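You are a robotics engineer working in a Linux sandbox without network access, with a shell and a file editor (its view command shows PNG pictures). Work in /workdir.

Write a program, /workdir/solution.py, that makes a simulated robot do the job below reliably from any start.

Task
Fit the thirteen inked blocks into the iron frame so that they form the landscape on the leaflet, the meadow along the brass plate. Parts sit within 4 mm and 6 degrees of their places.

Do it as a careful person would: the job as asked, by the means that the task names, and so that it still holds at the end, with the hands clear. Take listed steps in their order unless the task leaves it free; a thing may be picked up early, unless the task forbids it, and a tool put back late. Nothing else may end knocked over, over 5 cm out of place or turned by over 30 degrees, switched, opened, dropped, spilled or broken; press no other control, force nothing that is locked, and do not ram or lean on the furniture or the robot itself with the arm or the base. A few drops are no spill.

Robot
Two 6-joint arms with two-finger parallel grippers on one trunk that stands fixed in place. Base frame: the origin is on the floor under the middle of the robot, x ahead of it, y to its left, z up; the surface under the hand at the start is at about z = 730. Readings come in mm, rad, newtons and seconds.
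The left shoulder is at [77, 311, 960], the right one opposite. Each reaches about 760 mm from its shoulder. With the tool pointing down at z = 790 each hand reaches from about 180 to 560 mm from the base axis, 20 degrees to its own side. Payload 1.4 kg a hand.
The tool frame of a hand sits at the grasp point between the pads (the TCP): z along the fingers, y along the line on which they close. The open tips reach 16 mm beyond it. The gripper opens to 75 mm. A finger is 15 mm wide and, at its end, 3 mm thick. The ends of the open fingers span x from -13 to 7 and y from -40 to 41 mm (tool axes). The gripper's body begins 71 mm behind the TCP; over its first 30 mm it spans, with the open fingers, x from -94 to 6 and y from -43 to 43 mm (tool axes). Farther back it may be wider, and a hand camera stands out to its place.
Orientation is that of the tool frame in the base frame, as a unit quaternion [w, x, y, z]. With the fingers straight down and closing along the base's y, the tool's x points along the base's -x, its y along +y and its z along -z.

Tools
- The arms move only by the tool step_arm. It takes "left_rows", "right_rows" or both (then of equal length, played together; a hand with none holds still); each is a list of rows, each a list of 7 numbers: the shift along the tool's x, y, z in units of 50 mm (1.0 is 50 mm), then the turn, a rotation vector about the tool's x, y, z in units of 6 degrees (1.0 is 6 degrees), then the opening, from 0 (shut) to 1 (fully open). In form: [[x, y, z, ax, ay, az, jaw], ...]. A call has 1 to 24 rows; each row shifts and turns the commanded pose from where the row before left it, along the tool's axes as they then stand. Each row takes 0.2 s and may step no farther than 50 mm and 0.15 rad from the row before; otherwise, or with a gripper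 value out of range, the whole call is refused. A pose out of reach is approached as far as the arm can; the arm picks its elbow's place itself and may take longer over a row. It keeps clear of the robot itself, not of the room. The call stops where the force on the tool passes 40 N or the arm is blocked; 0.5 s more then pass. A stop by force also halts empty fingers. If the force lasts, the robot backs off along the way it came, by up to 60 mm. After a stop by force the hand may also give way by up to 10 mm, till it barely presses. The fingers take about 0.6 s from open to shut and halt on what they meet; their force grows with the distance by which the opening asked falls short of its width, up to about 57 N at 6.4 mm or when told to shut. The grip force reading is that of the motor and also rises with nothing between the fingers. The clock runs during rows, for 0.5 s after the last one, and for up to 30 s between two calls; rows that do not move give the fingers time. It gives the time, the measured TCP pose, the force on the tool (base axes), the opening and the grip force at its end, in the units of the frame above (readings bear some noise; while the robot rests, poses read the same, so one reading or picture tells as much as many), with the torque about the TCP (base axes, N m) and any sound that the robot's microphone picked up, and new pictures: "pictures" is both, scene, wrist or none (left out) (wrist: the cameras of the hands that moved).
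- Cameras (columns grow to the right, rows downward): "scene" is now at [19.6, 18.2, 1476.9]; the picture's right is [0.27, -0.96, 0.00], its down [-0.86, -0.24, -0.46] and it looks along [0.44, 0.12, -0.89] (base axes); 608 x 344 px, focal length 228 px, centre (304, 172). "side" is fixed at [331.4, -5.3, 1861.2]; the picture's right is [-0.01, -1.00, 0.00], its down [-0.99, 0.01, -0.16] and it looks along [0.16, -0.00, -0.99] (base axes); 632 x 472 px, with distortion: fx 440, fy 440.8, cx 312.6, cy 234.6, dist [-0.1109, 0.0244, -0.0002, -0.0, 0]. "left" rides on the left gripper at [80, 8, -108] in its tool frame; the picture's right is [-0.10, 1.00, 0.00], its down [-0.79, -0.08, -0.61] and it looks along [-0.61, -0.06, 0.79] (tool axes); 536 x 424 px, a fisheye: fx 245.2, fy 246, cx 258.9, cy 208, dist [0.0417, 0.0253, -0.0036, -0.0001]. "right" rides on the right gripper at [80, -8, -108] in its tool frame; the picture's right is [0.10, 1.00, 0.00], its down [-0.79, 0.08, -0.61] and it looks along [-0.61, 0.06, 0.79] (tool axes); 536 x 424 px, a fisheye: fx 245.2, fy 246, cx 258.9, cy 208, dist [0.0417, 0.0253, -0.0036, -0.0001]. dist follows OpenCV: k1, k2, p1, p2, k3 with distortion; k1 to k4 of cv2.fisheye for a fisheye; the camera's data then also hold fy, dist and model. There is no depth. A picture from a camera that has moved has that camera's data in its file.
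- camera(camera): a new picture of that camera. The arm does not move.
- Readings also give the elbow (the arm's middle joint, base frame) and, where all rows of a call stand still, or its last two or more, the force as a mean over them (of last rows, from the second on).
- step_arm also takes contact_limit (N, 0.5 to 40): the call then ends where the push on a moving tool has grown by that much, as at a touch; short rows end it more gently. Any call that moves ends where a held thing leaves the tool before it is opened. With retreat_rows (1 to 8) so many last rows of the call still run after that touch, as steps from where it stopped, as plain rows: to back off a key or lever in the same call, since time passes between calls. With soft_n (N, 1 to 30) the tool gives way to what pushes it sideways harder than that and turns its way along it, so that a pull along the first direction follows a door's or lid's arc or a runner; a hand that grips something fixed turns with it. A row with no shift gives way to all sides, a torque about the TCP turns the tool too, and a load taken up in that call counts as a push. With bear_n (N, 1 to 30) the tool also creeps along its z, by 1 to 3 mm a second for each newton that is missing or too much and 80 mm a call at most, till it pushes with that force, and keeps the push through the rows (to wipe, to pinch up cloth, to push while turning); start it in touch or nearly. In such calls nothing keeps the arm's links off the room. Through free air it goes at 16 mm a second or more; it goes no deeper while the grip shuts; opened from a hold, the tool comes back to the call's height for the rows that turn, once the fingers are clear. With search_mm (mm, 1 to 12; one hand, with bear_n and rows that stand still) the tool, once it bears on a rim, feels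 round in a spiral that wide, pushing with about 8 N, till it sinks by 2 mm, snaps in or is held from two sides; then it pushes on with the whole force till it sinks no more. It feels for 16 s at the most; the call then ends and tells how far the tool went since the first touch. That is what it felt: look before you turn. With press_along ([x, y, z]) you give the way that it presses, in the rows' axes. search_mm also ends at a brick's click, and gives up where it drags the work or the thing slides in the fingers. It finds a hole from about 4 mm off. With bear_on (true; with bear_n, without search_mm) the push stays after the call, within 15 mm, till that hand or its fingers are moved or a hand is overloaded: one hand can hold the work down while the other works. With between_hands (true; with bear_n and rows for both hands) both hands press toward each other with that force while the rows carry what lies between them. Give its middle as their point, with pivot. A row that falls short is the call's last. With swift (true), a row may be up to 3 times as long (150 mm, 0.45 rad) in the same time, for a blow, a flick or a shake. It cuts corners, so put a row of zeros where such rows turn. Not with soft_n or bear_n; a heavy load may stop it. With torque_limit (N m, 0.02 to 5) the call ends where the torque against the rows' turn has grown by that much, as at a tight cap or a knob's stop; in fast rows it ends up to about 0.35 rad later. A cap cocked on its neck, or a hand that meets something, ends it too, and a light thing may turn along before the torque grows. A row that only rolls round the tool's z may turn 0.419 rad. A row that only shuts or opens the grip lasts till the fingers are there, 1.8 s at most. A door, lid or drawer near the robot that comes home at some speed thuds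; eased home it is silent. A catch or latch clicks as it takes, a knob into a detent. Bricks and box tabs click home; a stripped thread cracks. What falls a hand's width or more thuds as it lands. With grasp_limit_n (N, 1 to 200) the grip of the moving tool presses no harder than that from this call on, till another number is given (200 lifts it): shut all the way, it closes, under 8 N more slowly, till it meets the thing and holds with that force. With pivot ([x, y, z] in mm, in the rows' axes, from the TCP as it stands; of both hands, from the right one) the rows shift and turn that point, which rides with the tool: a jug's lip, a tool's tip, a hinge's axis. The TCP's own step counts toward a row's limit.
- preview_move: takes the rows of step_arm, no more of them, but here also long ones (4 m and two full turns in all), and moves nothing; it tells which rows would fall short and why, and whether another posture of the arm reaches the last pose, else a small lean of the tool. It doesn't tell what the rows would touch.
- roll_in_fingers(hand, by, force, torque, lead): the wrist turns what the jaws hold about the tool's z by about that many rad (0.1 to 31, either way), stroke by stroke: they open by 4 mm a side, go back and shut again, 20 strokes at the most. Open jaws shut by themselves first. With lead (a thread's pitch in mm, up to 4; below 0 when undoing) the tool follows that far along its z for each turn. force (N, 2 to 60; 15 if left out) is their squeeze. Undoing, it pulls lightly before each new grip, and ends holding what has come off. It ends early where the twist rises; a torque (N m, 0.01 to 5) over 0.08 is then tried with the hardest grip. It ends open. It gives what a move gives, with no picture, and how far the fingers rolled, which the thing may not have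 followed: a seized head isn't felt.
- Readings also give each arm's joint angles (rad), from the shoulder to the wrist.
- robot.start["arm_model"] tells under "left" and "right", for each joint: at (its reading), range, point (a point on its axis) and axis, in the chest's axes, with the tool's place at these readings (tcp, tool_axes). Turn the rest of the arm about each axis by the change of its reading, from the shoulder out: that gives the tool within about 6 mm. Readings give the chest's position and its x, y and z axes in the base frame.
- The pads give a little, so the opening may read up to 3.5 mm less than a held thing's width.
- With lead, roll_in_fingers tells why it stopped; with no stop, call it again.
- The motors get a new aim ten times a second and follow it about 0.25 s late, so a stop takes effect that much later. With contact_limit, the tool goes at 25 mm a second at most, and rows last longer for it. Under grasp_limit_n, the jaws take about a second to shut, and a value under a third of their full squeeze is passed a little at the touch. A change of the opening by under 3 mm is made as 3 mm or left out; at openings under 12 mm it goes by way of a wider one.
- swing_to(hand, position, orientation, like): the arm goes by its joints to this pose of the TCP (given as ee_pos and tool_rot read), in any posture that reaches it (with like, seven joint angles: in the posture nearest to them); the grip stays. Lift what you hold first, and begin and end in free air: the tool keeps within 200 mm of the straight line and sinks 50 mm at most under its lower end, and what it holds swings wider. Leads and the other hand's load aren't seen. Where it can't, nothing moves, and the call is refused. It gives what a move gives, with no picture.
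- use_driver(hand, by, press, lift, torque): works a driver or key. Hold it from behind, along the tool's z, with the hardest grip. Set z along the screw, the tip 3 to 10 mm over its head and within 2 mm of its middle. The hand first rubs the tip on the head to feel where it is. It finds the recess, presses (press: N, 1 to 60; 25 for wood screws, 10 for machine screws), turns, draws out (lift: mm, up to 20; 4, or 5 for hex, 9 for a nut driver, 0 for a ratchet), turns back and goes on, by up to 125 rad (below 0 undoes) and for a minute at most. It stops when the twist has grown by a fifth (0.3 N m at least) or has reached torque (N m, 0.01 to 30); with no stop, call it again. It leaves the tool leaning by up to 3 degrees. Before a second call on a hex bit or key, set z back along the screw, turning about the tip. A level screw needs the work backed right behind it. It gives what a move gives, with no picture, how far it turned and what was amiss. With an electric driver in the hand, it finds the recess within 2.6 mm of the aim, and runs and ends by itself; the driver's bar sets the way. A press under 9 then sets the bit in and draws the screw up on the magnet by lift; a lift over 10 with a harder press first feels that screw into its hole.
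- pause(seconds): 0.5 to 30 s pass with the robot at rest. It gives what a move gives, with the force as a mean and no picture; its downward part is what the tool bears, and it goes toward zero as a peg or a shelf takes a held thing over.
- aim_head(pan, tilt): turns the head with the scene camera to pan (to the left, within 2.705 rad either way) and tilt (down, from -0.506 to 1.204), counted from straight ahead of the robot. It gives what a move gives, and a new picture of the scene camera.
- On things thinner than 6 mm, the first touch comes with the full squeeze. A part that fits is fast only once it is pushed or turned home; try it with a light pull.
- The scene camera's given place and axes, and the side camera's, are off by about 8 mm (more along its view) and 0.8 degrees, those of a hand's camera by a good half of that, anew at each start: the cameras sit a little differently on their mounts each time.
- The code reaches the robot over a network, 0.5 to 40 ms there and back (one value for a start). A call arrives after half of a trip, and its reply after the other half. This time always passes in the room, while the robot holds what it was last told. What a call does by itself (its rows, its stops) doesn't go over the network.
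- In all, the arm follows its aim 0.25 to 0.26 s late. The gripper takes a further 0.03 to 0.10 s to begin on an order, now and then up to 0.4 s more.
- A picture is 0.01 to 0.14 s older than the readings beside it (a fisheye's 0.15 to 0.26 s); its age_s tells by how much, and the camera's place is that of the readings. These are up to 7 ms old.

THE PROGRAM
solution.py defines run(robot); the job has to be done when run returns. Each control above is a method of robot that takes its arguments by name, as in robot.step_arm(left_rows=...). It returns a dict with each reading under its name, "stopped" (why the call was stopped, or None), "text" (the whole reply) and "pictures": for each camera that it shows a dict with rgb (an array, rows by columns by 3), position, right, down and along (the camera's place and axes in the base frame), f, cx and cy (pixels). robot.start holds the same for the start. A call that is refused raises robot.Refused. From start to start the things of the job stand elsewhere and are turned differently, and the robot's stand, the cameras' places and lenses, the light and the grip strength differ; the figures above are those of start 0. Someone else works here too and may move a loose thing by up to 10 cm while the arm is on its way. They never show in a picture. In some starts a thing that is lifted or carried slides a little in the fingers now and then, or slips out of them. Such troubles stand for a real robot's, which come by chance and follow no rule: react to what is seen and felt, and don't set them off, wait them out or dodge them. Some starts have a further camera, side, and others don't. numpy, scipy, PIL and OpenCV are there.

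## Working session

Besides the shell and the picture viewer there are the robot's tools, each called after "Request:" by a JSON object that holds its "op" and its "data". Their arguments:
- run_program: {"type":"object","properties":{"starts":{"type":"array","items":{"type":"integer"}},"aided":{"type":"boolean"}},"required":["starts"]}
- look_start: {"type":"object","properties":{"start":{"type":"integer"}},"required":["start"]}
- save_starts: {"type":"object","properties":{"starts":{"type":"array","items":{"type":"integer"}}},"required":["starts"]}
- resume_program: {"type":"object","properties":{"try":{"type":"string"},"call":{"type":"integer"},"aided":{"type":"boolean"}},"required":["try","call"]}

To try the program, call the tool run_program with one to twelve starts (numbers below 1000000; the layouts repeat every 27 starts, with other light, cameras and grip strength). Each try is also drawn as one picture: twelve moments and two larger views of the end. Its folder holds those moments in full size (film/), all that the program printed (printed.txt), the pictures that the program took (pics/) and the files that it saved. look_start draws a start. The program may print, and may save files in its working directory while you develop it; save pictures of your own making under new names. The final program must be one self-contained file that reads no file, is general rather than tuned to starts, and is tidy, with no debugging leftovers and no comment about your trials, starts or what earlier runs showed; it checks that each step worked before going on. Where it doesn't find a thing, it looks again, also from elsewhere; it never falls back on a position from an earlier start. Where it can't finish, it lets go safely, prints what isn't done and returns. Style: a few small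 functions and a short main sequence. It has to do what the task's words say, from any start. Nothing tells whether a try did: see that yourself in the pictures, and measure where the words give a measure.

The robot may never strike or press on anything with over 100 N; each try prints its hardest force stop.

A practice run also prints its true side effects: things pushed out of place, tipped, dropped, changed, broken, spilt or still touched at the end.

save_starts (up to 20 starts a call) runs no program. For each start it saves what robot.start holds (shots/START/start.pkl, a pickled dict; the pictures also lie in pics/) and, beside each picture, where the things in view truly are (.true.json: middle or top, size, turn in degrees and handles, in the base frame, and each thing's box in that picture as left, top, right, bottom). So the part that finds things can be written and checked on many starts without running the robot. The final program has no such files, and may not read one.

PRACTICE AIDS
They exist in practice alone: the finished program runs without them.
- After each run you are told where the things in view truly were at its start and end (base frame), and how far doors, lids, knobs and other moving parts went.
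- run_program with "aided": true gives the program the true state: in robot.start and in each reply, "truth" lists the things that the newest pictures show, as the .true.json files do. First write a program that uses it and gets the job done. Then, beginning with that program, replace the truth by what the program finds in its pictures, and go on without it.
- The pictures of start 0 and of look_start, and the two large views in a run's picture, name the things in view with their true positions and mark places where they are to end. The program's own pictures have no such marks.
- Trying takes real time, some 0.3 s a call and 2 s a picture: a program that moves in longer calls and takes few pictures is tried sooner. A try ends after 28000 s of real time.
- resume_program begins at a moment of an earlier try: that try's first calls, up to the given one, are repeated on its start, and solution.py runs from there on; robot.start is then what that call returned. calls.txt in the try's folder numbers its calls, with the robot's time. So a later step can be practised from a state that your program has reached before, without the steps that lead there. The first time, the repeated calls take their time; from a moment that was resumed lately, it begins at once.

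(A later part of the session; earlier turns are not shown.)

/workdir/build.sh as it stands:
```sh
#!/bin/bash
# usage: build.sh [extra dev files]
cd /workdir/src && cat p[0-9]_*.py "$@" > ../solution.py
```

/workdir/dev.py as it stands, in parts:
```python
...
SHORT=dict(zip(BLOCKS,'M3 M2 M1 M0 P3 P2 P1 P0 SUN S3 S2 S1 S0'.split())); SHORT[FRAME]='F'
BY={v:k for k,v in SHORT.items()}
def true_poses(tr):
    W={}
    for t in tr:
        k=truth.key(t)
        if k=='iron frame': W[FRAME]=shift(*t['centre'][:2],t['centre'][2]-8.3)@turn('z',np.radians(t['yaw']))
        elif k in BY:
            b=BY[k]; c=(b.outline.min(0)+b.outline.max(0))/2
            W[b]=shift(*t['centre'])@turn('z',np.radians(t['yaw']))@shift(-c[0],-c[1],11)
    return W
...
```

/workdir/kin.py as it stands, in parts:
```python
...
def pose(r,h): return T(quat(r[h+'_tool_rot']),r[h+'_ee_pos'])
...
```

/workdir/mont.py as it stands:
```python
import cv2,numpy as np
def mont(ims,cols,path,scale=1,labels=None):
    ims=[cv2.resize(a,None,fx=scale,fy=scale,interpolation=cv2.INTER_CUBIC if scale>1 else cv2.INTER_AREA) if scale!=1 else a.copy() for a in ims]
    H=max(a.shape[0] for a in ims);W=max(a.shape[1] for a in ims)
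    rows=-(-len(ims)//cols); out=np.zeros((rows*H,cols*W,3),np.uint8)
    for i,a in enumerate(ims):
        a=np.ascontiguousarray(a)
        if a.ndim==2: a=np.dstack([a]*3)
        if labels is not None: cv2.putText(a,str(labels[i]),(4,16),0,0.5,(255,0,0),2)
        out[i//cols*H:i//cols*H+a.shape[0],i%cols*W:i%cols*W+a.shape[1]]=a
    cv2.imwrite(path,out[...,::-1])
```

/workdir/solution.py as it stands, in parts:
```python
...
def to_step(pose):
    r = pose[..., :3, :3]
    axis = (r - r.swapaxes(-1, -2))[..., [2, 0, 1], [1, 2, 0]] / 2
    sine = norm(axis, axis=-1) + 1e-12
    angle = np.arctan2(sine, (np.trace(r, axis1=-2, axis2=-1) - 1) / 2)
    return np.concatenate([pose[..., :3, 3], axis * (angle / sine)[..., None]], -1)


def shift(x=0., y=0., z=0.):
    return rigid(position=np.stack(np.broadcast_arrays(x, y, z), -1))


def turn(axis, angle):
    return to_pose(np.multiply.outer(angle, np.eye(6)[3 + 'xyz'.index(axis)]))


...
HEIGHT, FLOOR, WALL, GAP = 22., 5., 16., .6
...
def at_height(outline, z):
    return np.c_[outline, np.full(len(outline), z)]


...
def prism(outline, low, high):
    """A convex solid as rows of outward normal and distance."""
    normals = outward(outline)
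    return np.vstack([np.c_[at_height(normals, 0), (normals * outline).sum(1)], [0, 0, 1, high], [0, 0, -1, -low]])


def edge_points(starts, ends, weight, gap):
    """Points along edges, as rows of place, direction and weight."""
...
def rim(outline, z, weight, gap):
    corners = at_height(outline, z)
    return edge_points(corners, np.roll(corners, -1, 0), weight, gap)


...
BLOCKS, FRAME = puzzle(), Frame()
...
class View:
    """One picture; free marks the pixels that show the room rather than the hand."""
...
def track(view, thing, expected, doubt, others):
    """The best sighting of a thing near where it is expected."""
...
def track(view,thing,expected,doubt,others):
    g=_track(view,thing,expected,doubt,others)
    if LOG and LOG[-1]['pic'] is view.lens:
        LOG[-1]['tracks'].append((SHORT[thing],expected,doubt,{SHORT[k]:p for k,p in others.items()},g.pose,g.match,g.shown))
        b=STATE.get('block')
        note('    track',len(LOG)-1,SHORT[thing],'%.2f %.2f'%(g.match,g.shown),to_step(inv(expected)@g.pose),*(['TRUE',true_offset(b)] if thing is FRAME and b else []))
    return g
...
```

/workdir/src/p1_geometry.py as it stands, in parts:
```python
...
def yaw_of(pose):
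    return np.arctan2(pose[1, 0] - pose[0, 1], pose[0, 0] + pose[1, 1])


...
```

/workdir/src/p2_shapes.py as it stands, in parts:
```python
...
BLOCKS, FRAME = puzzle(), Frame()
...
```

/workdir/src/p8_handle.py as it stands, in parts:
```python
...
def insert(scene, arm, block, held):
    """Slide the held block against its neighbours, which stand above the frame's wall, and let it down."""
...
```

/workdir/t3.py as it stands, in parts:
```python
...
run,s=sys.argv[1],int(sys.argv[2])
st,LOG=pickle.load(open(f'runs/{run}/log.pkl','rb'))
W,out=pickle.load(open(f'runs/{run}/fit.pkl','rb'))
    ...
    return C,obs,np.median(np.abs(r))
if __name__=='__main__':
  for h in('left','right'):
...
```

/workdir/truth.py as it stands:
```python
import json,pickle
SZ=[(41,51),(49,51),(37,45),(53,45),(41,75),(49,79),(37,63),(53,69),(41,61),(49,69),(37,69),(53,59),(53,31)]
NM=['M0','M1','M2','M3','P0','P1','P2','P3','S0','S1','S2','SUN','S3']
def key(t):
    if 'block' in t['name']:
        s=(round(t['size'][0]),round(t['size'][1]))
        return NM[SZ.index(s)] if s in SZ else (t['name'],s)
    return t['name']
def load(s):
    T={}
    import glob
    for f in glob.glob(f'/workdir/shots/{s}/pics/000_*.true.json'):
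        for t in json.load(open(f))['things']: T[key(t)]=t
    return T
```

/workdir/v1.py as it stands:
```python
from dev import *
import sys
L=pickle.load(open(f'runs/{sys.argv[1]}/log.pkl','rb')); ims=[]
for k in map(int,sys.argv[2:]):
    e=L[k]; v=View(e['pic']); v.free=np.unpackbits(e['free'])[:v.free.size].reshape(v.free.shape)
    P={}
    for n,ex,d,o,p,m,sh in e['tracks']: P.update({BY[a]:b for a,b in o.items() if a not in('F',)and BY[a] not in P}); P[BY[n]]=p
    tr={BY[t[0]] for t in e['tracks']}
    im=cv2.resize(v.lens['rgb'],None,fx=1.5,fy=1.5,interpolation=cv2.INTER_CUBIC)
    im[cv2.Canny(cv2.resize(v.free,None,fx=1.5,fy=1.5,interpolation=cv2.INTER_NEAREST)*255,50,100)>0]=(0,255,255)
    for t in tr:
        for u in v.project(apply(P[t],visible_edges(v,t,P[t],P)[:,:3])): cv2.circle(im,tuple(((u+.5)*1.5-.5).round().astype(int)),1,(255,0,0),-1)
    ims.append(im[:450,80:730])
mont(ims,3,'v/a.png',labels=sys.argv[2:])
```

```bash
cd /workdir; grep -v '    track' runs/014_start7/notes.txt
```

```text
== S3 40 90 30 15 0 0 [698.4 -66.1 754.4]
above F [-6.8 -1.2  2. ] tip [701.1 -74.7 768.5] cmd-read [ 0.9 -1.6 -5.1] true [701. -69. 749.] 164.00
touch F [-3.1 -0.6  1.5] tip [702.6 -71.9 754.9] cmd-read [-1.7  0.6 -9.5] true [701. -69. 749.] 164.00
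pressed F [ 8.1  2.  -1. ] tip [705.  -74.  754.2] cmd-read [-15.   -5.9 -19.9] true [702. -69. 749.] 164.00
drag F [ 7.   2.   0.8] tip [691.2 -78.3 754.5] cmd-read [-15.4  -6.8 -20.3] true [702. -69. 749.] 164.00
drag F [ 5.2  2.8  0.7] tip [677.7 -82.3 754.4] cmd-read [-16.2  -7.9 -20.5] true [702. -69. 749.] 164.00
up F [-0.1  0.5 -2.7] tip [669.6 -85.8 789.2] cmd-read [ 2.7 -1.4 13.9] true [702. -69. 749.] 164.00
== S3 50 90 15 5 0 32 [696.2 -65.3 756.4]
above F [-5.8 -1.9  1.9] tip [729.2 -61.9 766.6] cmd-read [-2.1  2.2 -5.7] true [702. -69. 749.] 164.00
touch F [-9.1 -3.   2.7] tip [728.9 -61.5 752.7] cmd-read [-1.7  1.3 -9.3] true [702. -68. 749.] 164.00
pressed F [ 1.7  0.8  2.8] tip [731.8 -62.5 751.6] cmd-read [-11.2  -4.  -26.7] true [703. -67. 751.] 163.00
drag F [ 6.4  2.6 -1.4] tip [718.3 -67.2 753.5] cmd-read [-3.9 -2.2 -0.5] true [690. -71. 749.] 163.00
drag F [ 8.3  3.2 -2. ] tip [704.4 -71.4 753.2] cmd-read [-4.3 -3.2 -0.5] true [677. -75. 749.] 162.00
up F [-0.8 -0.7 -0.1] tip [704.5 -70.  801.2] cmd-read [ 0.  -3.2 11.3] true [676. -75. 749.] 162.00
== S3 50 60 15 5 0 32 [671.5 -71.3 755.5]
above F [-6.7 -1.7  2. ] tip [696.4 -55.4 766.7] cmd-read [ 0.5 -1.7 -5.4] true [676. -75. 749.] 162.00
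touch F [-7.8 -1.5  1.8] tip [696.3 -55.6 748.5] cmd-read [ 0.7 -1.6 -4.6] true [676. -75. 749.] 162.00
pressed F [ 7.8  3.  -1.4] tip [698.4 -55.9 748.3] cmd-read [-2.  -4.5  1.7] true [677. -75. 749.] 162.00
drag F [ 8.5  3.  -2.4] tip [686.2 -60.3 748.6] cmd-read [-5.3 -3.2  1.8] true [666. -79. 749.] 162.00
drag F [ 7.2  2.8 -2.4] tip [671.4 -65.3 749.5] cmd-read [-4.7 -3.4  0.7] true [652. -83. 749.] 161.00
up F [ 0.   0.3  0.5] tip [670.9 -64.7 797.3] cmd-read [-0.6 -2.8 12. ] true [652. -83. 749.] 161.00
== P1 45 0 25 20 16 0 [ 461.7  221.1  757.6]
SETBACK the mountain block 2 is not where it was
== P1 45 0 40 35 16 0 [ 534.8  222.   754.6]
above F [-0.6 -0.8  1.9] tip [ 530.5  220.4  766.4] cmd-read [-3.2  2.9 -7.6] true [ 542.  219.  749.] -90.00
touch F [-3.7  0.1  3.4] tip [ 539.8  223.4  754.9] cmd-read [-1.5  2.2 -6.9] true [ 544.  219.  749.] -90.00
pressed F [-0.6 -0.2  8.7] tip [ 536.9  225.9  753.1] cmd-read [-44.1   7.  -44.8] true [ 544.  219.  749.] -90.00
drag F [ 2.  -1.   4.5] tip [ 523.   227.8  754.2] cmd-read [-38.    6.5 -33.3] true [ 544.  219.  749.] -90.00
drag F [-0.9 -0.6  4.4] tip [ 483.8  233.1  734.1] cmd-read [-13.9   3.3 -13.9] true [ 544.  219.  749.] -90.00
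up F [-0.2  0.8 -1.1] tip [ 486.6  230.3  804. ] cmd-read [ 5.1 -0.2  6.7] true [ 544.  219.  749.] -90.00
== P1 45 90 25 20 0 0 [ 536.8  222.4  755.2]
above F [-0.1  0.3  3. ] tip [ 536.8  229.9  765.5] cmd-read [-2.5  2.8 -5.9] true [ 544.  219.  749.] -90.00
touch F [-2.5 -0.1  3.9] tip [ 544.6  229.   757. ] cmd-read [-0.4  2.9 -6.6] true [ 545.  219.  749.] -90.00
pressed F [ 0.1  0.1  5.8] tip [ 539.2  229.9  756. ] cmd-read [-25.7   4.3 -29.7] true [ 545.  219.  749.] -90.00
drag F [ 4.1  0.3  0.3] tip [ 524.3  233.5  757. ] cmd-read [-19.1   1.6 -17.9] true [ 545.  219.  749.] -90.00
drag F [ 1.4  1.4 -0.3] tip [ 497.4  240.5  743.6] cmd-read [-6.6 -3.2 -5.2] true [ 545.  219.  749.] -90.00
up F [ 2.  -1.  -3.2] tip [ 495.4  241.3  804.3] cmd-read [ 0.2 -2.7  3.5] true [ 545.  219.  749.] -90.00
== P1 35 0 25 15 16 0 [ 538.8  223.7  756.3]
above F [ 0.1 -0.2  2.1] tip [ 532.7  225.1  767.5] cmd-read [-3.4  1.9 -7.3] true [ 545.  219.  749.] -90.00
touch F [-1.3 -0.1  5.2] tip [ 537.2  225.3  756.5] cmd-read [ -7.9   0.4 -15.7] true [ 549.  219.  749.] -90.00
pressed F [ 0.5 -0.3  8.2] tip [ 542.8  224.6  755.7] cmd-read [-28.7   3.3 -33.1] true [ 556.  218.  749.] -90.00
drag F [ 5.1 -1.   2.1] tip [ 535.4  226.4  756.7] cmd-read [-29.3   4.8 -20.8] true [ 548.  219.  749.] -90.00
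drag F [ 4.9 -1.6  2.2] tip [ 523.2  228.2  756.5] cmd-read [-32.    5.3 -20.8] true [ 537.  221.  749.] -90.00
up F [-0.2 -0.9 -2. ] tip [ 527.7  226.9  803.1] cmd-read [ 2.8  1.7  8.8] true [ 536.  221.  749.] -90.00
== S0 30 0 30 15 16 0 [ 675.9  102.6  754.7]
SETBACK the left arm does not reach far enough
== S0 45 0 12 0 20 36 [ 675.9  102.6  754.7]
SETBACK the left arm does not reach far enough
```

```bash
cd /workdir; cut -c1-260 runs/010_start38/notes.txt | tail -42; python - <<'EOF'
import sys; sys.path.insert(0,'/workdir')
from dev import *
L=pickle.load(open('runs/010_start38/log.pkl','rb'))
for i,e in list(enumerate(L))[-6:]: print(i,e['side'],e['joints'],np.round(e['pic']['position']))
EOF
```

```text
    track 15 F 0.75 0.71 [ 9.  25.8 -3.6  1.3 -1.   2.1]
    track 16 F 0.92 0.79 [ 3.2 -0.8  0.5  0.5  0.2  0.5]
    track 17 F 0.93 0.76 [ 0.3 -0.8 -0.7  0.2  0.7 -0.3]
    track 18 F 0.95 0.92 [-1.4  0.  -5.4 -0.2  1.5  0.1]
    track 19 F 0.89 0.83 [-0.3 -0.3 -0.1  0.4  1.1 -0.4]
    track 20 F 0.78 0.92 [ 3.3  0.   4.  -0.4  0.6 -1.1]
missing [] 77
DRAG meadow block 4 left 20.00 [ 187.   357.2  755.1] [ 120.    0.    0.]
    track 21 M3 0.65 0.81 [ 1.6 -6.5  1.9 -0.5  1.  -0.2]
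    track 22 M3 0.15 0.71 [ 0.6 -1.   0.2 -0.  -0.1 -0. ]
SETBACK the meadow block 4 is not where it was
REPLY ["left hand out of reach, approached as far as the arm can: row 4 (row 4: the arm would meet the robot's body; short by 4.0 mm and 0.07 rad)"]
SETBACK the left arm stopped: out of reach
REPLY ["left hand out of reach, approached as far as the arm can: row 2 (row 2: the arm would meet the robot's body; short by 4.0 mm and 0.07 rad)"]
SETBACK the left arm stopped: out of reach
REPLY ["left hand out of reach, approached as far as the arm can: row 2 (row 2: the arm would meet the robot's body; short by 4.0 mm and 0.07 rad)"]
SETBACK the left arm stopped: out of reach
REPLY ["left hand out of reach, approached as far as the arm can: row 2 (row 2: the arm would meet the robot's body; short by 4.0 mm and 0.07 rad)"]
SETBACK the left arm stopped: out of reach
REPLY ["left hand out of reach, approached as far as the arm can: row 2 (row 2: the arm would meet the robot's body; short by 4.0 mm and 0.07 rad)"]
SETBACK the left arm stopped: out of reach
REPLY ["left hand out of reach, approached as far as the arm can: row 2 (row 2: the arm would meet the robot's body; short by 4.0 mm and 0.07 rad)"]
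SETBACK the left arm stopped: out of reach
REPLY ["left hand out of reach, approached as far as the arm can: row 2 (row 2: the arm would meet the robot's body; short by 4.0 mm and 0.07 rad)"]
SETBACK the left arm stopped: out of reach
17 left [ 0.46  0.95  0.84  1.28  1.56  0.01] [ 397.  139.  979.]
18 right [ 0.88  0.84  0.86  1.11  1.79  0.81] [ 281.   76.  993.]
19 right [ 0.64  0.8   0.98  1.02  1.3  -0.75] [450. -97. 978.]
20 right [ 0.77  0.64  1.25  0.82  1.53  0.04] [328. -43. 977.]
21 left [-0.22  0.13  2.49  0.69  1.64 -0.3 ] [ 138.  367.  932.]
22 left [-0.21  0.24  2.55  0.53  1.65 -0.27] [ 135.  362.  901.]
```

```bash
cd /workdir; cut -c1-200 runs/010_start22/notes.txt | awk '/DONE S3/{f=1} f' | head -150
```

```text
DONE S3 1 [ 1.  -0.9  0.3  0.  -0. ]
plan sky block 3 right True 0.00 [ 493.  -318.8  761.8]
down [-0.2  0.6  0.5] 6.07
picked -1.10
    track 115 S2 0.99 0.49 [ 0.1 -0.3  0.9  0.6 -0.6  0.2]
    track 115 F 0.74 0.63 [ 1.6 -1.  -0.9  0.2 -0.1  0.2] TRUE [-3.9  3.7 43.3  1.  -0. ]
    track 116 S2 0.98 0.49 [ 0.1  0.1  0.1  0.2 -0.5  0.2]
    track 116 F 0.78 0.62 [-1.8  0.6  0.1  0.1  0.3  0.1] TRUE [-3.7  2.7 29.3  1.  -0. ]
near [-4.2  3.9 29.4  0.3 -0.7  0.1] 7.28
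mid [-4.6  5.2 15.   0.3 -0.3 -0.1]
early [ 1.9 -1.  15.9  0.7  0.8 -0.3]
low [ 1.6 -0.8  7.8  0.7  0.9 -0.3]
    track 117 S2 0.96 0.49 [ 0.   0.1  0.5 -0.1  0.7 -0.2]
    track 117 F 0.70 0.59 [ 1.1 -1.6  0.6 -0.1  0.  -0. ] TRUE [ 0.1 -0.7  8.3  1.  -1. ]
seen [ 0.6 -0.   8.7  0.8  1.9 -0.5]
    track 118 F 0.75 0.56 [-0.8  1.4  0.1  0.1  0.2 -0. ] TRUE [-0.2  0.3  0.3  0.  -0. ]
    track 118 S2 0.91 1.00 [ 0.3  3.3  5.   1.4 -1.2 -0.4]
after [ 0.3  3.3  5.   1.4 -1.2 -0.4] 0.91 6.14
SETBACK the sky block 3 does not lie flat in its place
RUB [ 0.3  3.3  5.   1.4 -1.2 -0.4]
    track 119 S2 0.90 0.66 [ 0.7 -1.8 -4.8 -0.  -0.4 -0.3]
    track 120 S2 0.95 0.26 [ 0.1 -4.6 -2.1 -0.3  0.5  0.1]
    track 121 F 0.79 0.87 [ 0.4  1.3  1.5 -0.3  0.1  0.2] TRUE [-0.2  0.3  0.3  0.  -0. ]
    track 121 S2 0.83 0.97 [ 0.3 -0.1  0.5  0.2  2.7 -0.1]
after [ 0.3 -0.1  0.5  0.2  2.7 -0.1] 0.83 1.53
DONE S2 1 [-0.2  0.3  0.3  0.  -0. ]
plan sky block 2 right False 35.00 [ 685.  -252.7  760.7]
SETBACK the right arm does not reach far enough
plan sky block 2 right False 40.00 [ 686.3 -252.9  761. ]
down [ 1.8  2.5  1.2] 5.20
picked -1.30
aside [ 514.8 -217.6  760. ]
plan sky block 2 right True 0.00 [ 518.1 -222.2  764.4]
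down [-2.1 -0.3 -2.7] 9.19
down [-0.1 -0.6  0.3] 6.25
picked -1.10
    track 132 S1 0.95 0.61 [ 0.2 -0.4  1.   0.6 -1.5  0.1]
    track 132 F 0.84 0.53 [-0.4 -1.6 -4.8  0.4  0.4  0.5] TRUE [-2.2 14.9 40.3  1.  -1. ]
    track 133 S1 0.80 0.60 [ 0.   0.2  0.3  0.1  0.2 -0.2]
    track 133 F 0.84 0.51 [-1.1 -0.3 -1.3  0.3  0.2 -0. ] TRUE [-5.9 12.2 24.3  1.  -0. ]
near [-5.7 14.  27.7  0.5  0.1  0. ] 7.69
mid [-4.4 12.  15.9  0.2 -0.4  0.2]
early [ 1.9 -0.1 15.8  1.   0.5 -0.2]
low [ 2.2  0.1 11.8  1.1  0.6 -0.3]
    track 134 S1 0.90 0.60 [ 0.1  0.3  0.8 -0.2  0.5 -0. ]
    track 134 F 0.80 0.52 [ 0.  -1.6  0.8  0.  -0.  -0.2] TRUE [ 0.8 -0.8  9.3  2.  -1. ]
seen [ 1.9  1.  12.8  0.6  1.4 -0.2]
    track 135 S1 0.93 0.60 [-0.1 -0.1 -0.3  0.3  0.3 -0.1]
    track 135 F 0.86 0.53 [-3.2  1.6  0.   0.   0.3 -0.3] TRUE [-4.   7.4 25.3  0.  -0. ]
near [-3.4 10.2 28.8  0.1  0.1 -0.3] 8.29
mid [-5.6 11.5 16.   0.2 -0.  -0.4]
early [ 4.1 -1.  18.5  0.7  0.2 -0.2]
low [ 4.  -0.4 10.   0.9  0.2 -0.3]
    track 136 S1 0.92 0.60 [ 0.   0.1  0.2 -0.3  0.  -0. ]
    track 136 F 0.80 0.52 [ 2.1 -2.2 -0.  -0.  -0.1  0.1] TRUE [ 0.2 -2.2  8.3  1.  -0. ]
seen [ 1.8  0.4 12.   0.5  0.7 -0.3]
    track 137 S1 0.93 0.60 [ 0.3  0.3  0.5  0.5 -0.2  0.2]
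    track 137 F 0.85 0.53 [-1.8  2.8 -0.6  0.1 -0.1 -0.2] TRUE [-5.9  6.8 26.3  0.   1. ]
near [-4.9  9.5 30.3  0.4 -0.1  0. ] 9.05
mid [-6.4 11.4 17.7 -0.1  0.   0.3]
early [ 3.4 -1.9 15.4  0.5  0.1  0. ]
low [ 3.4 -1.5 10.8  0.6  0.1  0. ]
    track 138 S1 0.91 0.60 [-0.3 -0.3 -0.5 -0.3  0.3 -0.2]
    track 138 F 0.80 0.52 [ 1.3 -2.5 -0.2  0.  -0.   0.1] TRUE [ 0.2 -2.2  8.3  0.  -0. ]
seen [ 1.6  0.1 12.1  0.2  0.7 -0.4]
SETBACK the sky block 2 does not go in
aside [ 365.3 -146.1  762.8]
plan sky block 2 right True 0.00 [ 356.1 -147.1  766. ]
down [ 1.1 -2.4  1.4] 5.31
picked -1.00
    track 144 S1 0.94 0.63 [ 1.2 -1.2  1.3  1.  -2.  -0. ]
    track 144 F 0.87 0.54 [ 0.1 -1.4 -3.9  0.3  0.2  0.1] TRUE [-6.4  8.7 41.3  2.   1. ]
    track 145 S1 0.89 0.61 [ 0.   0.3  0.6  0.   0.5 -0. ]
    track 145 F 0.87 0.51 [-3.1 -1.5  1.2  0.4  0.5  0.2] TRUE [-5.4  8.9 24.3  0.   1. ]
near [-2.3 13.6 27.4  0.1  0.3 -0.1] 7.46
mid [-6.5 11.8 15.2 -0.   0.1  0.1]
early [ 4.1  0.3 17.8  1.1  0.3 -0.2]
low [ 3.7  0.9  9.6  1.3  0.3 -0.1]
    track 146 S1 0.89 0.60 [ 0.2  0.5  1.  -0.1 -0.2 -0. ]
    track 146 F 0.82 0.53 [ 1.6 -0.1 -0.8 -0.1 -0.2 -0.2] TRUE [ 0.2 -2.2  8.3  1.  -0. ]
seen [ 2.   0.  12.5  1.   0.5 -0.3]
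    track 147 S1 0.88 0.61 [-0.1 -0.4 -0.7  0.1  0.3 -0.1]
    track 147 F 0.88 0.53 [-3.2  2.6 -0.1  0.1  0.  -0.3] TRUE [-5.4  8.9 23.3  0.   1. ]
near [-3.  10.4 27.   0.5  0.4 -0.1] 7.71
mid [-5.8 11.6 16.1  0.1  0.2  0.1]
early [ 4.5 -2.7 17.5  0.4  0.4 -0.1]
low [ 4.6 -2.8 10.2  0.4  0.4 -0.1]
    track 148 S1 0.90 0.60 [ 0.   0.1  0.4 -0.2 -0.   0.2]
    track 148 F 0.82 0.53 [ 2.4 -2.4 -0.4  0.  -0.2  0. ] TRUE [ 0.2 -2.2  8.3  0.  -0. ]
seen [ 1.8 -0.5 12.   0.4  0.4 -0.2]
    track 149 S1 0.93 0.61 [ 0.1  0.1  0.   0.3  0.7 -0.4]
    track 149 F 0.87 0.53 [-2.3  2.3 -0.4  0.1  0.1 -0.2] TRUE [-6.1  7.7 25.3  0.   1. ]
near [-3.9  9.7 29.5  0.2  0.7 -0.4] 8.15
mid [-5.5 11.3 17.2  0.  -0.2 -0.1]
early [ 3.4 -2.5 16.8  0.2  0.4 -0.4]
low [ 3.4 -2.1 10.6  0.3  0.5 -0.1]
    track 150 S1 0.94 0.61 [-0.2 -0.1 -0.2 -0.4 -0.5  0.3]
    track 150 F 0.80 0.53 [ 1.6 -2.4 -0.2  0.1 -0.1  0.1] TRUE [-0.9 -2.4  8.3  0.   1. ]
seen [ 1.4 -0.4 11.6  0.  -0.  -0.2]
SETBACK the sky block 2 does not go in
aside [ 365.3 -146.1  762.8]
plan sky block 2 right True 0.00 [ 356.7 -147.1  767. ]
down [ 1.1  1.4  0.1] 6.44
picked -1.10
    track 156 S1 0.94 0.60 [ 1.4 -0.3  0.6  1.  -0.9  0.6]
    track 156 F 0.83 0.53 [ 0.4 -0.9 -3.9  0.3  0.2  0.2] TRUE [-6.6  9.7 42.3  1.   1. ]
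    track 157 S1 0.92 0.60 [ 0.3  0.7  1.4  0.1  1.  -0.2]
    track 157 F 0.86 0.52 [-2.  -0.3  0.5  0.2  0.1 -0. ] TRUE [-7.3  8.5 25.3  1.   1. ]
near [-4.1 11.6 30.3 -0.1  1.1 -0.1] 8.80
mid [-7.  10.3 16.4 -0.4  0.4  0.1]
early [ 3.3 -0.6 14.9  1.   0.2 -0.4]
low [ 2.9 -0.6 11.7  0.9  0.5 -0.2]
    track 158 S1 0.92 0.60 [-0.  -0.  -0.  -0.2  0.4 -0.4]
    track 158 F 0.80 0.52 [ 1.2 -1.   0.4 -0.  -0.1 -0.2] TRUE [-0.8 -2.4  8.3  1.  -0. ]
seen [ 1.8 -0.3 12.2  0.8  1.3 -0.7]
    track 159 S1 0.88 0.60 [ 0.  -0.2 -0.4  0.2 -0.1  0.2]
    track 159 F 0.88 0.52 [-3.2  2.   0.6  0.1 -0.1 -0.2] TRUE [-6.1  7.7 25.3  1.   1. ]
near [-3.2 11.  28.6  0.5 -0.2  0.1] 8.45
mid [-5.8 11.3 16.  -0.  -0.2  0.3]
early [ 4.4 -2.5 16.8  0.7  0.1 -0.2]
low [ 4.2 -2.3  9.8  0.5  0.3 -0.1]
    track 160 S1 0.91 0.60 [-0.1  0.1  0.1 -0.2  0.1 -0.3]
    track 160 F 0.79 0.52 [ 2.5 -1.7 -0.4 -0.  -0.2  0.1] TRUE [-0.8 -2.4  8.3  1.  -0. ]
seen [ 1.5 -0.4 11.5  0.6  0.5 -0.7]
    track 161 S1 0.88 0.60 [ 0.1 -0.1 -0.2  0.2 -0.   0.2]
    track 161 F 0.88 0.53 [-2.6  2.8  0.2 -0.   0.  -0.2] TRUE [-6.4  8.7 25.3  1.   1. ]
near [-3.4 10.2 28.2  0.3 -0.4  0.1] 8.42
mid [-7.2 11.5 18.3  0.1  0.2  0.1]
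early [ 4.  -3.4 16.   0.3  0.2 -0.4]
low [ 4.  -3.3  9.9  0.2  0.6 -0.1]
    track 162 S1 0.91 0.60 [ 0.   0.2  0.4 -0.1  0.1 -0.3]
    track 162 F 0.80 0.52 [ 2.1 -3.3  0.1 -0.  -0.   0.1] TRUE [-0.8 -2.4  8.3  0.  -0. ]
seen [ 1.7 -0.2 11.8  0.1  0.6 -0.8]
SETBACK the sky block 2 does not go in
aside [ 365.3 -146.1  762.8]
plan sky block 2 right True 0.00 [ 363.7 -143.4  764.1]
down [ 0.3 -2.8 -0.4] 6.99
picked -1.00
REPLY ['stopped in row 5 (right hand): the held thing left the tool; the commanded pose is now the measured one']
SETBACK the right arm stopped: stopped in row 5 (right hand): the held thing left the tool; the commanded pose is now the measured one
plan sky block 2 right True 5.00 [ 351.3 -143.3  765.5]
down [ 1.2 -0.2 -0.3] 6.85
picked -0.60
    track 172 S1 0.89 0.59 [ 1.4  0.3  1.8  0.9 -1.   0.4]
    track 172 F 0.85 0.52 [ 0.   0.1 -3.6  0.2  0.2 -0.1] TRUE [-5.4  8.9 42.3  0.   1. ]
    track 173 S1 0.90 0.60 [-0.   0.3  0.7 -0.1  0.5 -0.1]
    track 173 F 0.87 0.51 [-2.8  1.1  0.3  0.1  0.1 -0.3] TRUE [-5.2  7.9 23.3  0.   1. ]
near [-3.3 10.4 28.6 -0.1  0.3  0. ] 9.41
mid [-3.7 13.3 16.6  0.2 -0.2  0. ]
early [ 3.6 -2.7 15.1  0.5  0.3 -0.1]
```

```bash
cd /workdir; ./build.sh x_dev.py; grep -n -B3 'SETBACK' runs/010_start46/notes.txt | cut -c1-160 | head -70; python v1.py 010_start22 118 133 134
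```

```text
109-    track 69 P3 0.93 0.67 [ 0.3 -3.  -0.1  5.1 -2.3  0.1]
110-    track 69 F 0.96 0.66 [ 1.3 -2.5 -1.2 -0.3  0.1 -0.2] TRUE [ 0.4  0.2  4.3  1.   0. ]
111-seen [ 0.4 -4.1  5.   5.3 -1.5  0.3]
112:SETBACK the left arm does not reach far enough
--
212-after [-0.1 -1.2  1.4  1.2 -0.1  0.6] 0.98 1.85
213-DONE SUN 0 [-0.6 -0.2  0.3  0.   0. ]
214-plan sky block 4 right False 0.00 [ 579.3 -121.   757. ]
215:SETBACK the right arm does not reach far enough
--
249-low [-3.5 -3.6  8.8  0.9  1.5  0.6]
250-    track 136 S2 0.93 0.57 [-0.3 -0.6  0.1  1.3 -0.5  0.4]
251-    track 136 F 0.98 0.17 [-3.1 -4.4 -2.8 -0.4  0.3  0.8] TRUE [-0.2  4.8 11.3  3.   0. ]
252:SETBACK the frame is not where it was
--
286-    track 160 S1 0.96 0.60 [ 1.6  2.1 -2.9 -2.2 -0.5 -1.4]
287-    track 160 F 0.87 0.47 [ 2.1 -0.4  1.4 -0.  -0.2 -0.1] TRUE [-8.6 13.8 24.3  2.  -1. ]
288-near [-8.4 13.7 23.1 -2.4 -0.2 -1. ] 10.76
289:SETBACK the sky block 2 sits badly in the fingers
--
334-low [ 3.1 -3.2  7.4  0.6  0.4 -0.1]
335-    track 184 S0 0.95 0.60 [ 0.2 -1.5  1.1 -0.3  0.1  0. ]
336-    track 184 F 0.97 0.15 [ 2.4  0.2 -1.6 -0.1 -0.4 -0.1] TRUE [-0.4 -0.2  6.3  1.   0. ]
337:SETBACK the frame is not where it was
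--
352-low [ 1.5 -2.   8.1  0.5  0.5  0.7]
353-    track 196 S0 0.94 0.57 [-0.1 -0.1 -0.1  0.5  0.1  0.1]
354-    track 196 F 1.00 0.14 [ 1.5  0.  -0.4 -0.1 -0.1 -0.2] TRUE [-0.5 -0.2  9.3  2.   1. ]
355:SETBACK the frame is not where it was
--
370-low [ 0.9 -0.9  7.2  0.8  0.6  0.6]
371-    track 207 S0 0.89 0.57 [-0.2 -1.5  0.8 -0.3  0.3  0.5]
372-    track 207 F 0.99 0.16 [ 0.6  0.  -1.1  0.1 -0.3 -0.3] TRUE [-0.4 -0.2  9.3  3.   0. ]
373:SETBACK the frame is not where it was
--
388-low [ 0.6 -3.9  6.6 -0.2  0.8  0.5]
389-    track 218 S0 0.92 0.55 [-0.5  0.7 -0.6  0.7 -0.1  0.2]
390-    track 218 F 0.99 0.16 [ 0.3  0.3 -1.1 -0.1 -0.4 -0.5] TRUE [-0.5  0.8  9.3  1.   1. ]
391:SETBACK the frame is not where it was
--
407-low [ 1.  -1.1  6.4  0.5  0.6  0.5]
408-    track 229 S0 0.93 0.60 [-0.2 -0.6  0.3  0.4  0.1  0.3]
409-    track 229 F 0.99 0.15 [ 1.1  0.1 -0.4 -0.2 -0.1 -0.4] TRUE [-0.5  0.8  7.3  2.   1. ]
410:SETBACK the frame is not where it was
```

View /workdir/v/a.png

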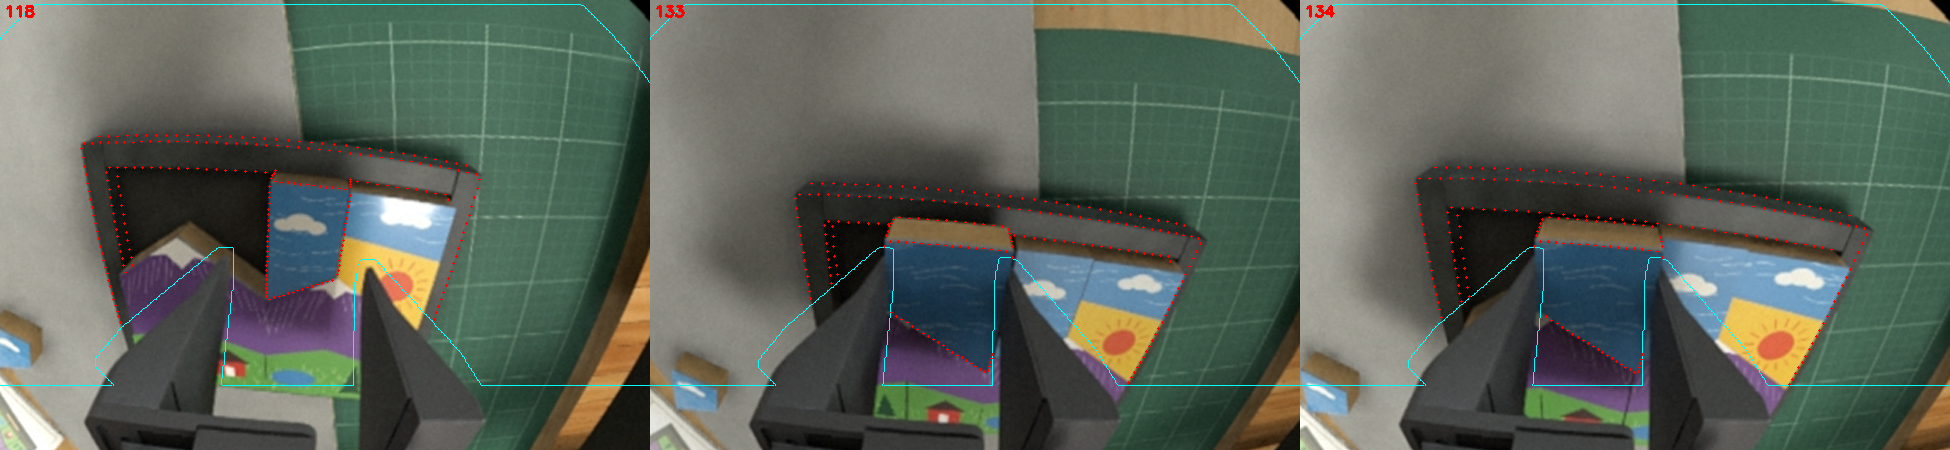

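```bash
cd /workdir; cat > d2.py <<'EOF'
from dev import *
import solution as sol
own_e,own_s=FRAME.edges,list(FRAME.solids)
def fill(blocks,w,low):
    E=[own_e];Sd=list(own_s)
    for b in blocks:
        o=b.outline+b.snug[:2,3]
        E.append(rim(o,FLOOR+HEIGHT,w,4)); Sd.append(prism(o,FLOOR,FLOOR+HEIGHT))
        if low: E.append(edge_points(at_height(o,FLOOR),at_height(o,FLOOR+HEIGHT-2),.4,4)); E.append(rim(o,FLOOR,.4,4))
    FRAME.edges=np.vstack(E); FRAME.solids=Sd
def toff(T,b):
    f,t=T['iron frame'],T[SHORT[b]]; c=(b.outline.min(0)+b.outline.max(0))/2
    F=shift(*f['centre'][:2],f['centre'][2]-8.3)@turn('z',np.radians(f['yaw']))
    B=shift(*t['centre'])@turn('z',np.radians(t['yaw']))@shift(-c[0],-c[1],11)
    return to_step(inv(F@b.snug)@B)
if __name__=='__main__':
  R={}
  for run in sys.argv[1:]:
    L=pickle.load(open(f'runs/{run}/log.pkl','rb'))
    for k,e in enumerate(L):
        tr=e['tracks']
        if len(tr)!=2 or 'F' not in [t[0] for t in tr]: continue
        f=[t for t in tr if t[0]=='F'][0]; g=[t for t in tr if t[0]!='F'][0]; b=BY[g[0]]
        if g[5]<.6: continue
        v=View(e['pic']); v.free=np.unpackbits(e['free'])[:v.free.size].reshape(v.free.shape)
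        seated=[BY[n] for n,p in f[3].items() if n not in('F',g[0]) and norm((inv(f[1]@BY[n].snug)@p)[:3,3])<.1]
        if len(seated)<3: continue
        others={BY[n]:p for n,p in f[3].items() if BY[n] not in seated}
        t=toff(e['truth'],b); row=[]
        R.setdefault((run,'old'),[]).append(np.r_[(to_step(inv(f[4]@b.snug)@g[4])-t)[:3],f[5],f[6]])
        for name,w,low in ('w1',1,0),('w1low',1,1):
            fill(seated,w,low); s=track(v,FRAME,f[1],f[2],others)
            R.setdefault((run,name),[]).append(np.r_[(to_step(inv(s.pose@b.snug)@g[4])-t)[:3],s.match,s.shown])
  for k,r in R.items():
    r=np.array(r); print(k,len(r),'mean',r[:,:3].mean(0),'rms',np.sqrt((r[:,:3]**2).mean(0)),'max',np.abs(r[:,:3]).max(0),'match',np.percentile(r[:,3],[0,10,50]),'shown',r[:,4].min().round(2))
EOF
./build.sh; python d2.py 010_start22 010_start46 010_start0 010_start7 010_start45
```

```text
('010_start22', 'old') 65 mean [0.96 1.14 2.16] rms [1.62 2.01 2.97] max [3.33 4.88 5.78] match [0.61 0.74 0.81] shown 0.47
('010_start22', 'w1') 65 mean [0.5  0.65 1.52] rms [1.24 1.55 2.33] max [2.86 3.5  5.03] match [0.53 0.56 0.61] shown 0.3
('010_start22', 'w1low') 65 mean [0.49 0.64 1.51] rms [1.19 1.54 2.3 ] max [2.74 3.5  5.02] match [0.53 0.56 0.61] shown 0.3
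('010_start46', 'old') 67 mean [ 0.11 -1.06  0.46] rms [1.43 1.96 1.42] max [4.36 5.82 4.41] match [0.6  0.78 0.95] shown 0.14
('010_start46', 'w1') 67 mean [ 0.07 -0.92  0.29] rms [1.37 1.55 1.23] max [4.27 4.3  3.48] match [0.52 0.58 0.62] shown 0.45
('010_start46', 'w1low') 67 mean [ 0.07 -0.92  0.3 ] rms [1.37 1.55 1.23] max [4.28 4.32 3.4 ] match [0.51 0.57 0.62] shown 0.45
('010_start0', 'old') 45 mean [ 0.13 -0.5   0.52] rms [0.56 1.31 1.21] max [1.31 3.52 2.65] match [0.58 0.71 0.85] shown 0.43
('010_start0', 'w1') 45 mean [ 0.36 -0.6   0.68] rms [1.05 1.41 2.05] max [ 5.44  3.75 11.1 ] match [0.41 0.55 0.61] shown 0.36
('010_start0', 'w1low') 45 mean [ 0.4  -0.61  0.67] rms [1.08 1.42 2.01] max [ 5.48  3.77 10.79] match [0.4  0.55 0.61] shown 0.36
('010_start7', 'old') 24 mean [-0.31 -0.25  0.46] rms [0.94 0.8  1.27] max [2.5  1.71 2.95] match [0.68 0.88 0.94] shown 0.41
('010_start7', 'w1') 24 mean [-0.49 -0.31  0.24] rms [1.08 0.85 1.26] max [2.99 1.69 2.72] match [0.52 0.61 0.71] shown 0.64
('010_start7', 'w1low') 24 mean [-0.48 -0.31  0.23] rms [1.08 0.85 1.26] max [2.96 1.69 2.63] match [0.52 0.61 0.71] shown 0.64
('010_start45', 'old') 32 mean [0.18 0.05 0.23] rms [0.75 0.93 1.05] max [2.28 1.85 2.66] match [0.57 0.66 0.78] shown 0.47
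('010_start45', 'w1') 32 mean [ 0.19 -0.06  0.02] rms [0.61 0.73 1.08] max [1.7  2.11 2.74] match [0.6  0.61 0.65] shown 0.43
('010_start45', 'w1low') 32 mean [ 0.15 -0.1   0.04] rms [0.63 0.73 1.03] max [1.71 2.15 2.74] match [0.6  0.61 0.66] shown 0.43
```

```bash
cd /workdir; sed -n '96,125p;236,256p;280,290p' runs/010_start46/notes.txt | cut -c1-160;  python v1.py 010_start46 69 135 136
```

```text
near [-4.4  7.2 29.1 -0.1 -0.4 -0.1] 6.11
mid [-7.3 10.6 16.1  0.1  0.   0.2]
early [-7.3 10.6 16.1  0.1  0.   0.2]
low [-4.6  7.1  3.7  0.  -0.1 -0.3]
    track 67 P3 0.98 0.66 [ 0.1 -1.7  0.3  3.1 -0.9  0.2]
    track 67 F 0.97 0.65 [ 1.1 -1.8  0.3 -0.3  0.1 -0.2] TRUE [ 0.5  0.2  4.3  1.   1. ]
seen [ 0.1 -2.5  4.1  3.8 -0.1  0.8]
    track 68 P3 0.93 0.66 [-0.2  1.2  0.2 -2.8  0.7 -0.4]
    track 68 F 0.94 0.77 [-2.   2.7  0.5 -0.1  0.2  0.2] TRUE [-3.7  4.2 28.3  3.  -1. ]
near [-3.5  4.  29.1 -2.7  0.8 -0.5] 6.60
mid [-6.2  7.8 16.  -0.1 -0.1  0.1]
early [-6.2  7.8 16.  -0.1 -0.1  0.1]
low [-7.4  8.2  1.1 -0.3  0.4  0.1]
    track 69 P3 0.93 0.67 [ 0.3 -3.  -0.1  5.1 -2.3  0.1]
    track 69 F 0.96 0.66 [ 1.3 -2.5 -1.2 -0.3  0.1 -0.2] TRUE [ 0.4  0.2  4.3  1.   0. ]
seen [ 0.4 -4.1  5.   5.3 -1.5  0.3]
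SETBACK the left arm does not reach far enough
aside [ 295. -140.  752.]
plan mountain block 4 left True 20.00 [ 293.2 -139.6  751.1]
down [-0.2 -0.7 -1.3] 7.80
picked -1.20
    track 75 P3 0.81 0.66 [ 0.2 -0.9  0.4 -1.1  0.6  0.2]
    track 75 F 0.95 0.74 [-3.4  1.7 -0.1 -0.1  0.2  0.6] TRUE [-4.6  2.2 48.3  1.   0. ]
    track 76 P3 0.75 0.66 [ 0.  -0.3  0.3  0.1 -0.1  0. ]
    track 76 F 0.96 0.73 [-0.8  0.2 -1.1  0.1  0.  -0.2] TRUE [-6.6  7.2 30.3  0.   0. ]
near [-6.2  7.1 31.9 -0.1  0.1  0.1] 8.76
mid [-6.4  8.  16.   0.1  0.   0.3]
early [-6.4  8.  16.   0.1  0.   0.3]
low [-6.9  7.3  4.9 -0.4  0.2 -0. ]
    track 77 P3 0.93 0.66 [-0.   0.1  0.2  0.9  0.2  0.2]
    track 130 S3 0.97 1.00 [-0.1 -1.5  1.  -0.1 -0.7 -0.7]
after [-0.1 -1.5  1.  -0.1 -0.7 -0.7] 0.97 1.30
DONE S3 2 [-0.6 -0.6  0.3  0.   0. ]
plan sky block 3 right True 35.00 [ 584.9 -342.1  757.4]
down [ 3.   0.1  0.9] 5.62
picked -1.40
    track 134 S2 0.95 0.52 [ 3.  -1.   0.2 -1.5  0.  -1.3]
    track 134 F 0.92 0.44 [ 3.6  6.4 -1.5  0.3 -0.4 -0.6] TRUE [-10.3  -6.2  43.3   2.    1. ]
    track 135 S2 0.85 0.54 [ 0.1 -0.2  0.3  0.4 -0.1 -0.2]
    track 135 F 0.98 0.42 [ 0.7 -0.2  0.3 -0.1 -0.  -0.2] TRUE [-8.2  4.8 31.3  0.   0. ]
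near [-6.3  3.7 30.8  0.5 -0.2 -0.3] 6.11
mid [-5.9  3.1 17.6  0.3  0.2 -0.1]
early [-2.9 -6.3 18.6  0.6  1.5  0.4]
low [-3.5 -3.6  8.8  0.9  1.5  0.6]
    track 136 S2 0.93 0.57 [-0.3 -0.6  0.1  1.3 -0.5  0.4]
    track 136 F 0.98 0.17 [-3.1 -4.4 -2.8 -0.4  0.3  0.8] TRUE [-0.2  4.8 11.3  3.   0. ]
SETBACK the frame is not where it was
    track 137 F 0.89 0.73 [ 0.5 12.6  5.6  1.  -2.3 -1.5] TRUE [ 441.3 -302.4   64.3   34.   -18. ]
    track 138 F 0.91 0.88 [ 2.1 -6.2  3.9 -1.   1.   1.1] TRUE [ 441.3 -302.4   64.3   34.   -18. ]
    track 139 F 0.91 0.89 [ 2.5 -1.3  2.3 -0.5  0.5  0. ] TRUE [ 441.3 -302.4   64.3   34.   -18. ]
aside [ 295. -210.  752.]
aside [ 468.2 -120.2  754. ]
plan sky block 2 left True 30.00 [ 478.5 -130.2  759.5]
down [ 2.  -2.  -0.4] 6.93
picked -1.20
    track 159 S1 0.84 0.59 [ 0.8 -2.7  6.7  1.6  0.4  1. ]
    track 159 F 0.96 0.38 [-2.5 -0.3 -0.2  0.1 -0.4  0.2] TRUE [-4.8  9.8 45.3  1.   0. ]
    track 160 S1 0.96 0.60 [ 1.6  2.1 -2.9 -2.2 -0.5 -1.4]
    track 160 F 0.87 0.47 [ 2.1 -0.4  1.4 -0.  -0.2 -0.1] TRUE [-8.6 13.8 24.3  2.  -1. ]
near [-8.4 13.7 23.1 -2.4 -0.2 -1. ] 10.76
SETBACK the sky block 2 sits badly in the fingers
aside [ 572.   306.3  754.1]
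```

View /workdir/v/a.png

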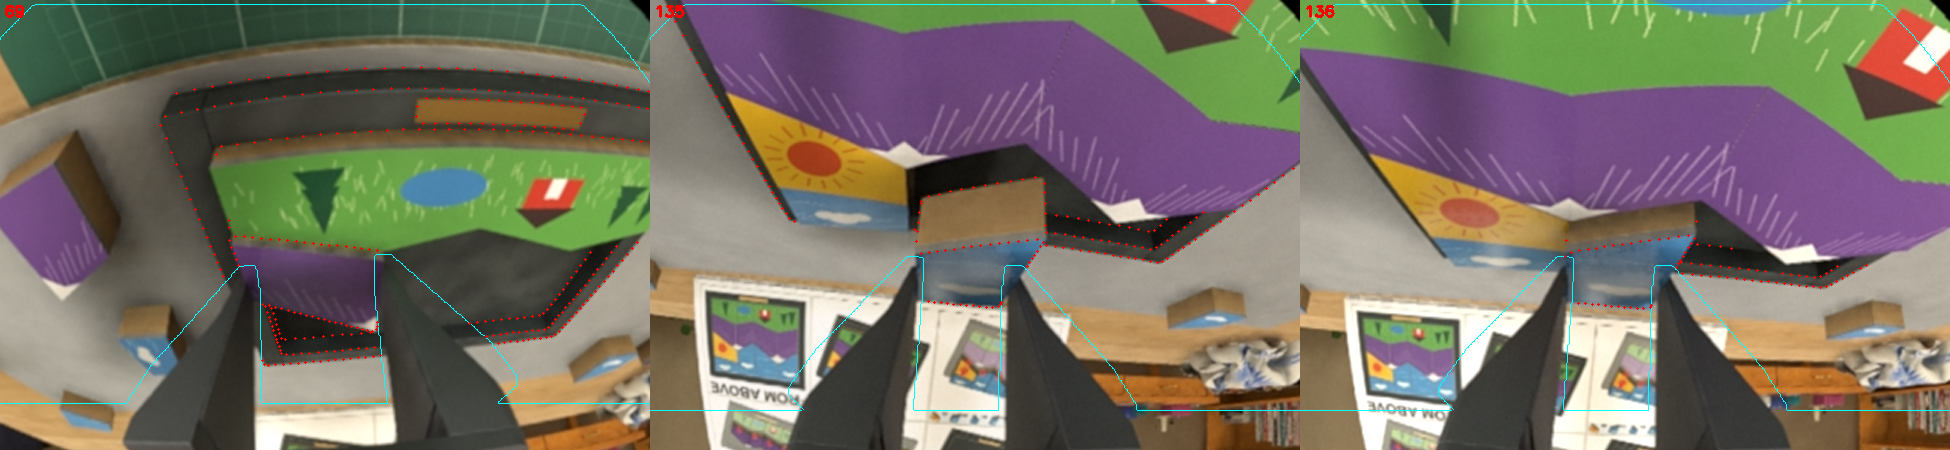

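```bash
cd /workdir; python v1.py 010_start38 21 22; cat src/x_prev.py; python - <<'EOF'
import sys; sys.path.insert(0,'/workdir')
from dev import *
for s in range(27):
    W=true_poses(list(truth.load(s).values())); o=[]
    for b in BLOCKS:
        p=W[b]
        if p[0,3]<300:
            J=np.array([60,300*np.sign(p[1,3])]); d=p[:2,3]-J; rel=(np.degrees(yaw_of(p)+np.pi/2-np.arctan2(d[1],d[0]))+180)%360-180
            o.append('%s (%d,%d) r%d rel%d'%(SHORT[b],*p[:2,3],norm(d),rel))
    if o: print(s,' | '.join(o))
EOF
```

```text
import pickle
def run(robot):
    arms=[Arm(robot,'left'),Arm(robot,'right')]
    for a in arms: a.park()
    a=arms[1]; a.move(shift(330,-100,830)@pointing_down(.6,0))
    rng=np.random.default_rng(0); OUT=[]
    while len(OUT)<700:
        p=np.array([rng.uniform(170,420),rng.uniform(-450,320),rng.choice([735,745,805])]); rel=rng.uniform(-2.1,2.1); t=rng.choice([0,0,10,20,30,40,50])
        G=shift(*p)@pointing_down(a.heading(p)+rel,np.radians(t))@shift(z=-16)
        q,ok=a.solve(G,.12)
        if not ok: continue
        P=a.chain(np.linspace(a.aim,q,6))[0]
        rows=np.c_[to_step(inv(P[:-1])@P[1:])/np.repeat([50,np.radians(6)],3),np.ones(5)]
        r=robot.preview_move(right_rows=rows.tolist())
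        OUT.append((p,rel,t,q,r['text']))
    pickle.dump(OUT,open('prev.pkl','wb'))
2 M0 (265,-367) r216 rel46 | SUN (288,74) r320 rel25
5 M0 (275,-321) r216 rel-23 | P1 (266,239) r214 rel15
6 SUN (288,16) r364 rel-41
10 M3 (276,335) r219 rel-93 | M0 (289,-243) r235 rel-16
11 M3 (200,357) r151 rel5 | P1 (258,216) r215 rel-129
12 M2 (297,-281) r238 rel-51
13 SUN (293,180) r262 rel31
14 M2 (218,-257) r164 rel93 | M0 (299,-220) r252 rel-51 | P1 (263,149) r253 rel-26
18 M3 (265,391) r225 rel-123 | P1 (235,234) r187 rel-113
19 M0 (296,-206) r253 rel-30
20 M2 (299,-168) r273 rel-118
22 M0 (200,-217) r163 rel-100 | SUN (221,196) r191 rel84
23 M0 (294,-141) r282 rel68
24 M2 (286,-272) r227 rel-73
25 M0 (287,-268) r229 rel-36
```

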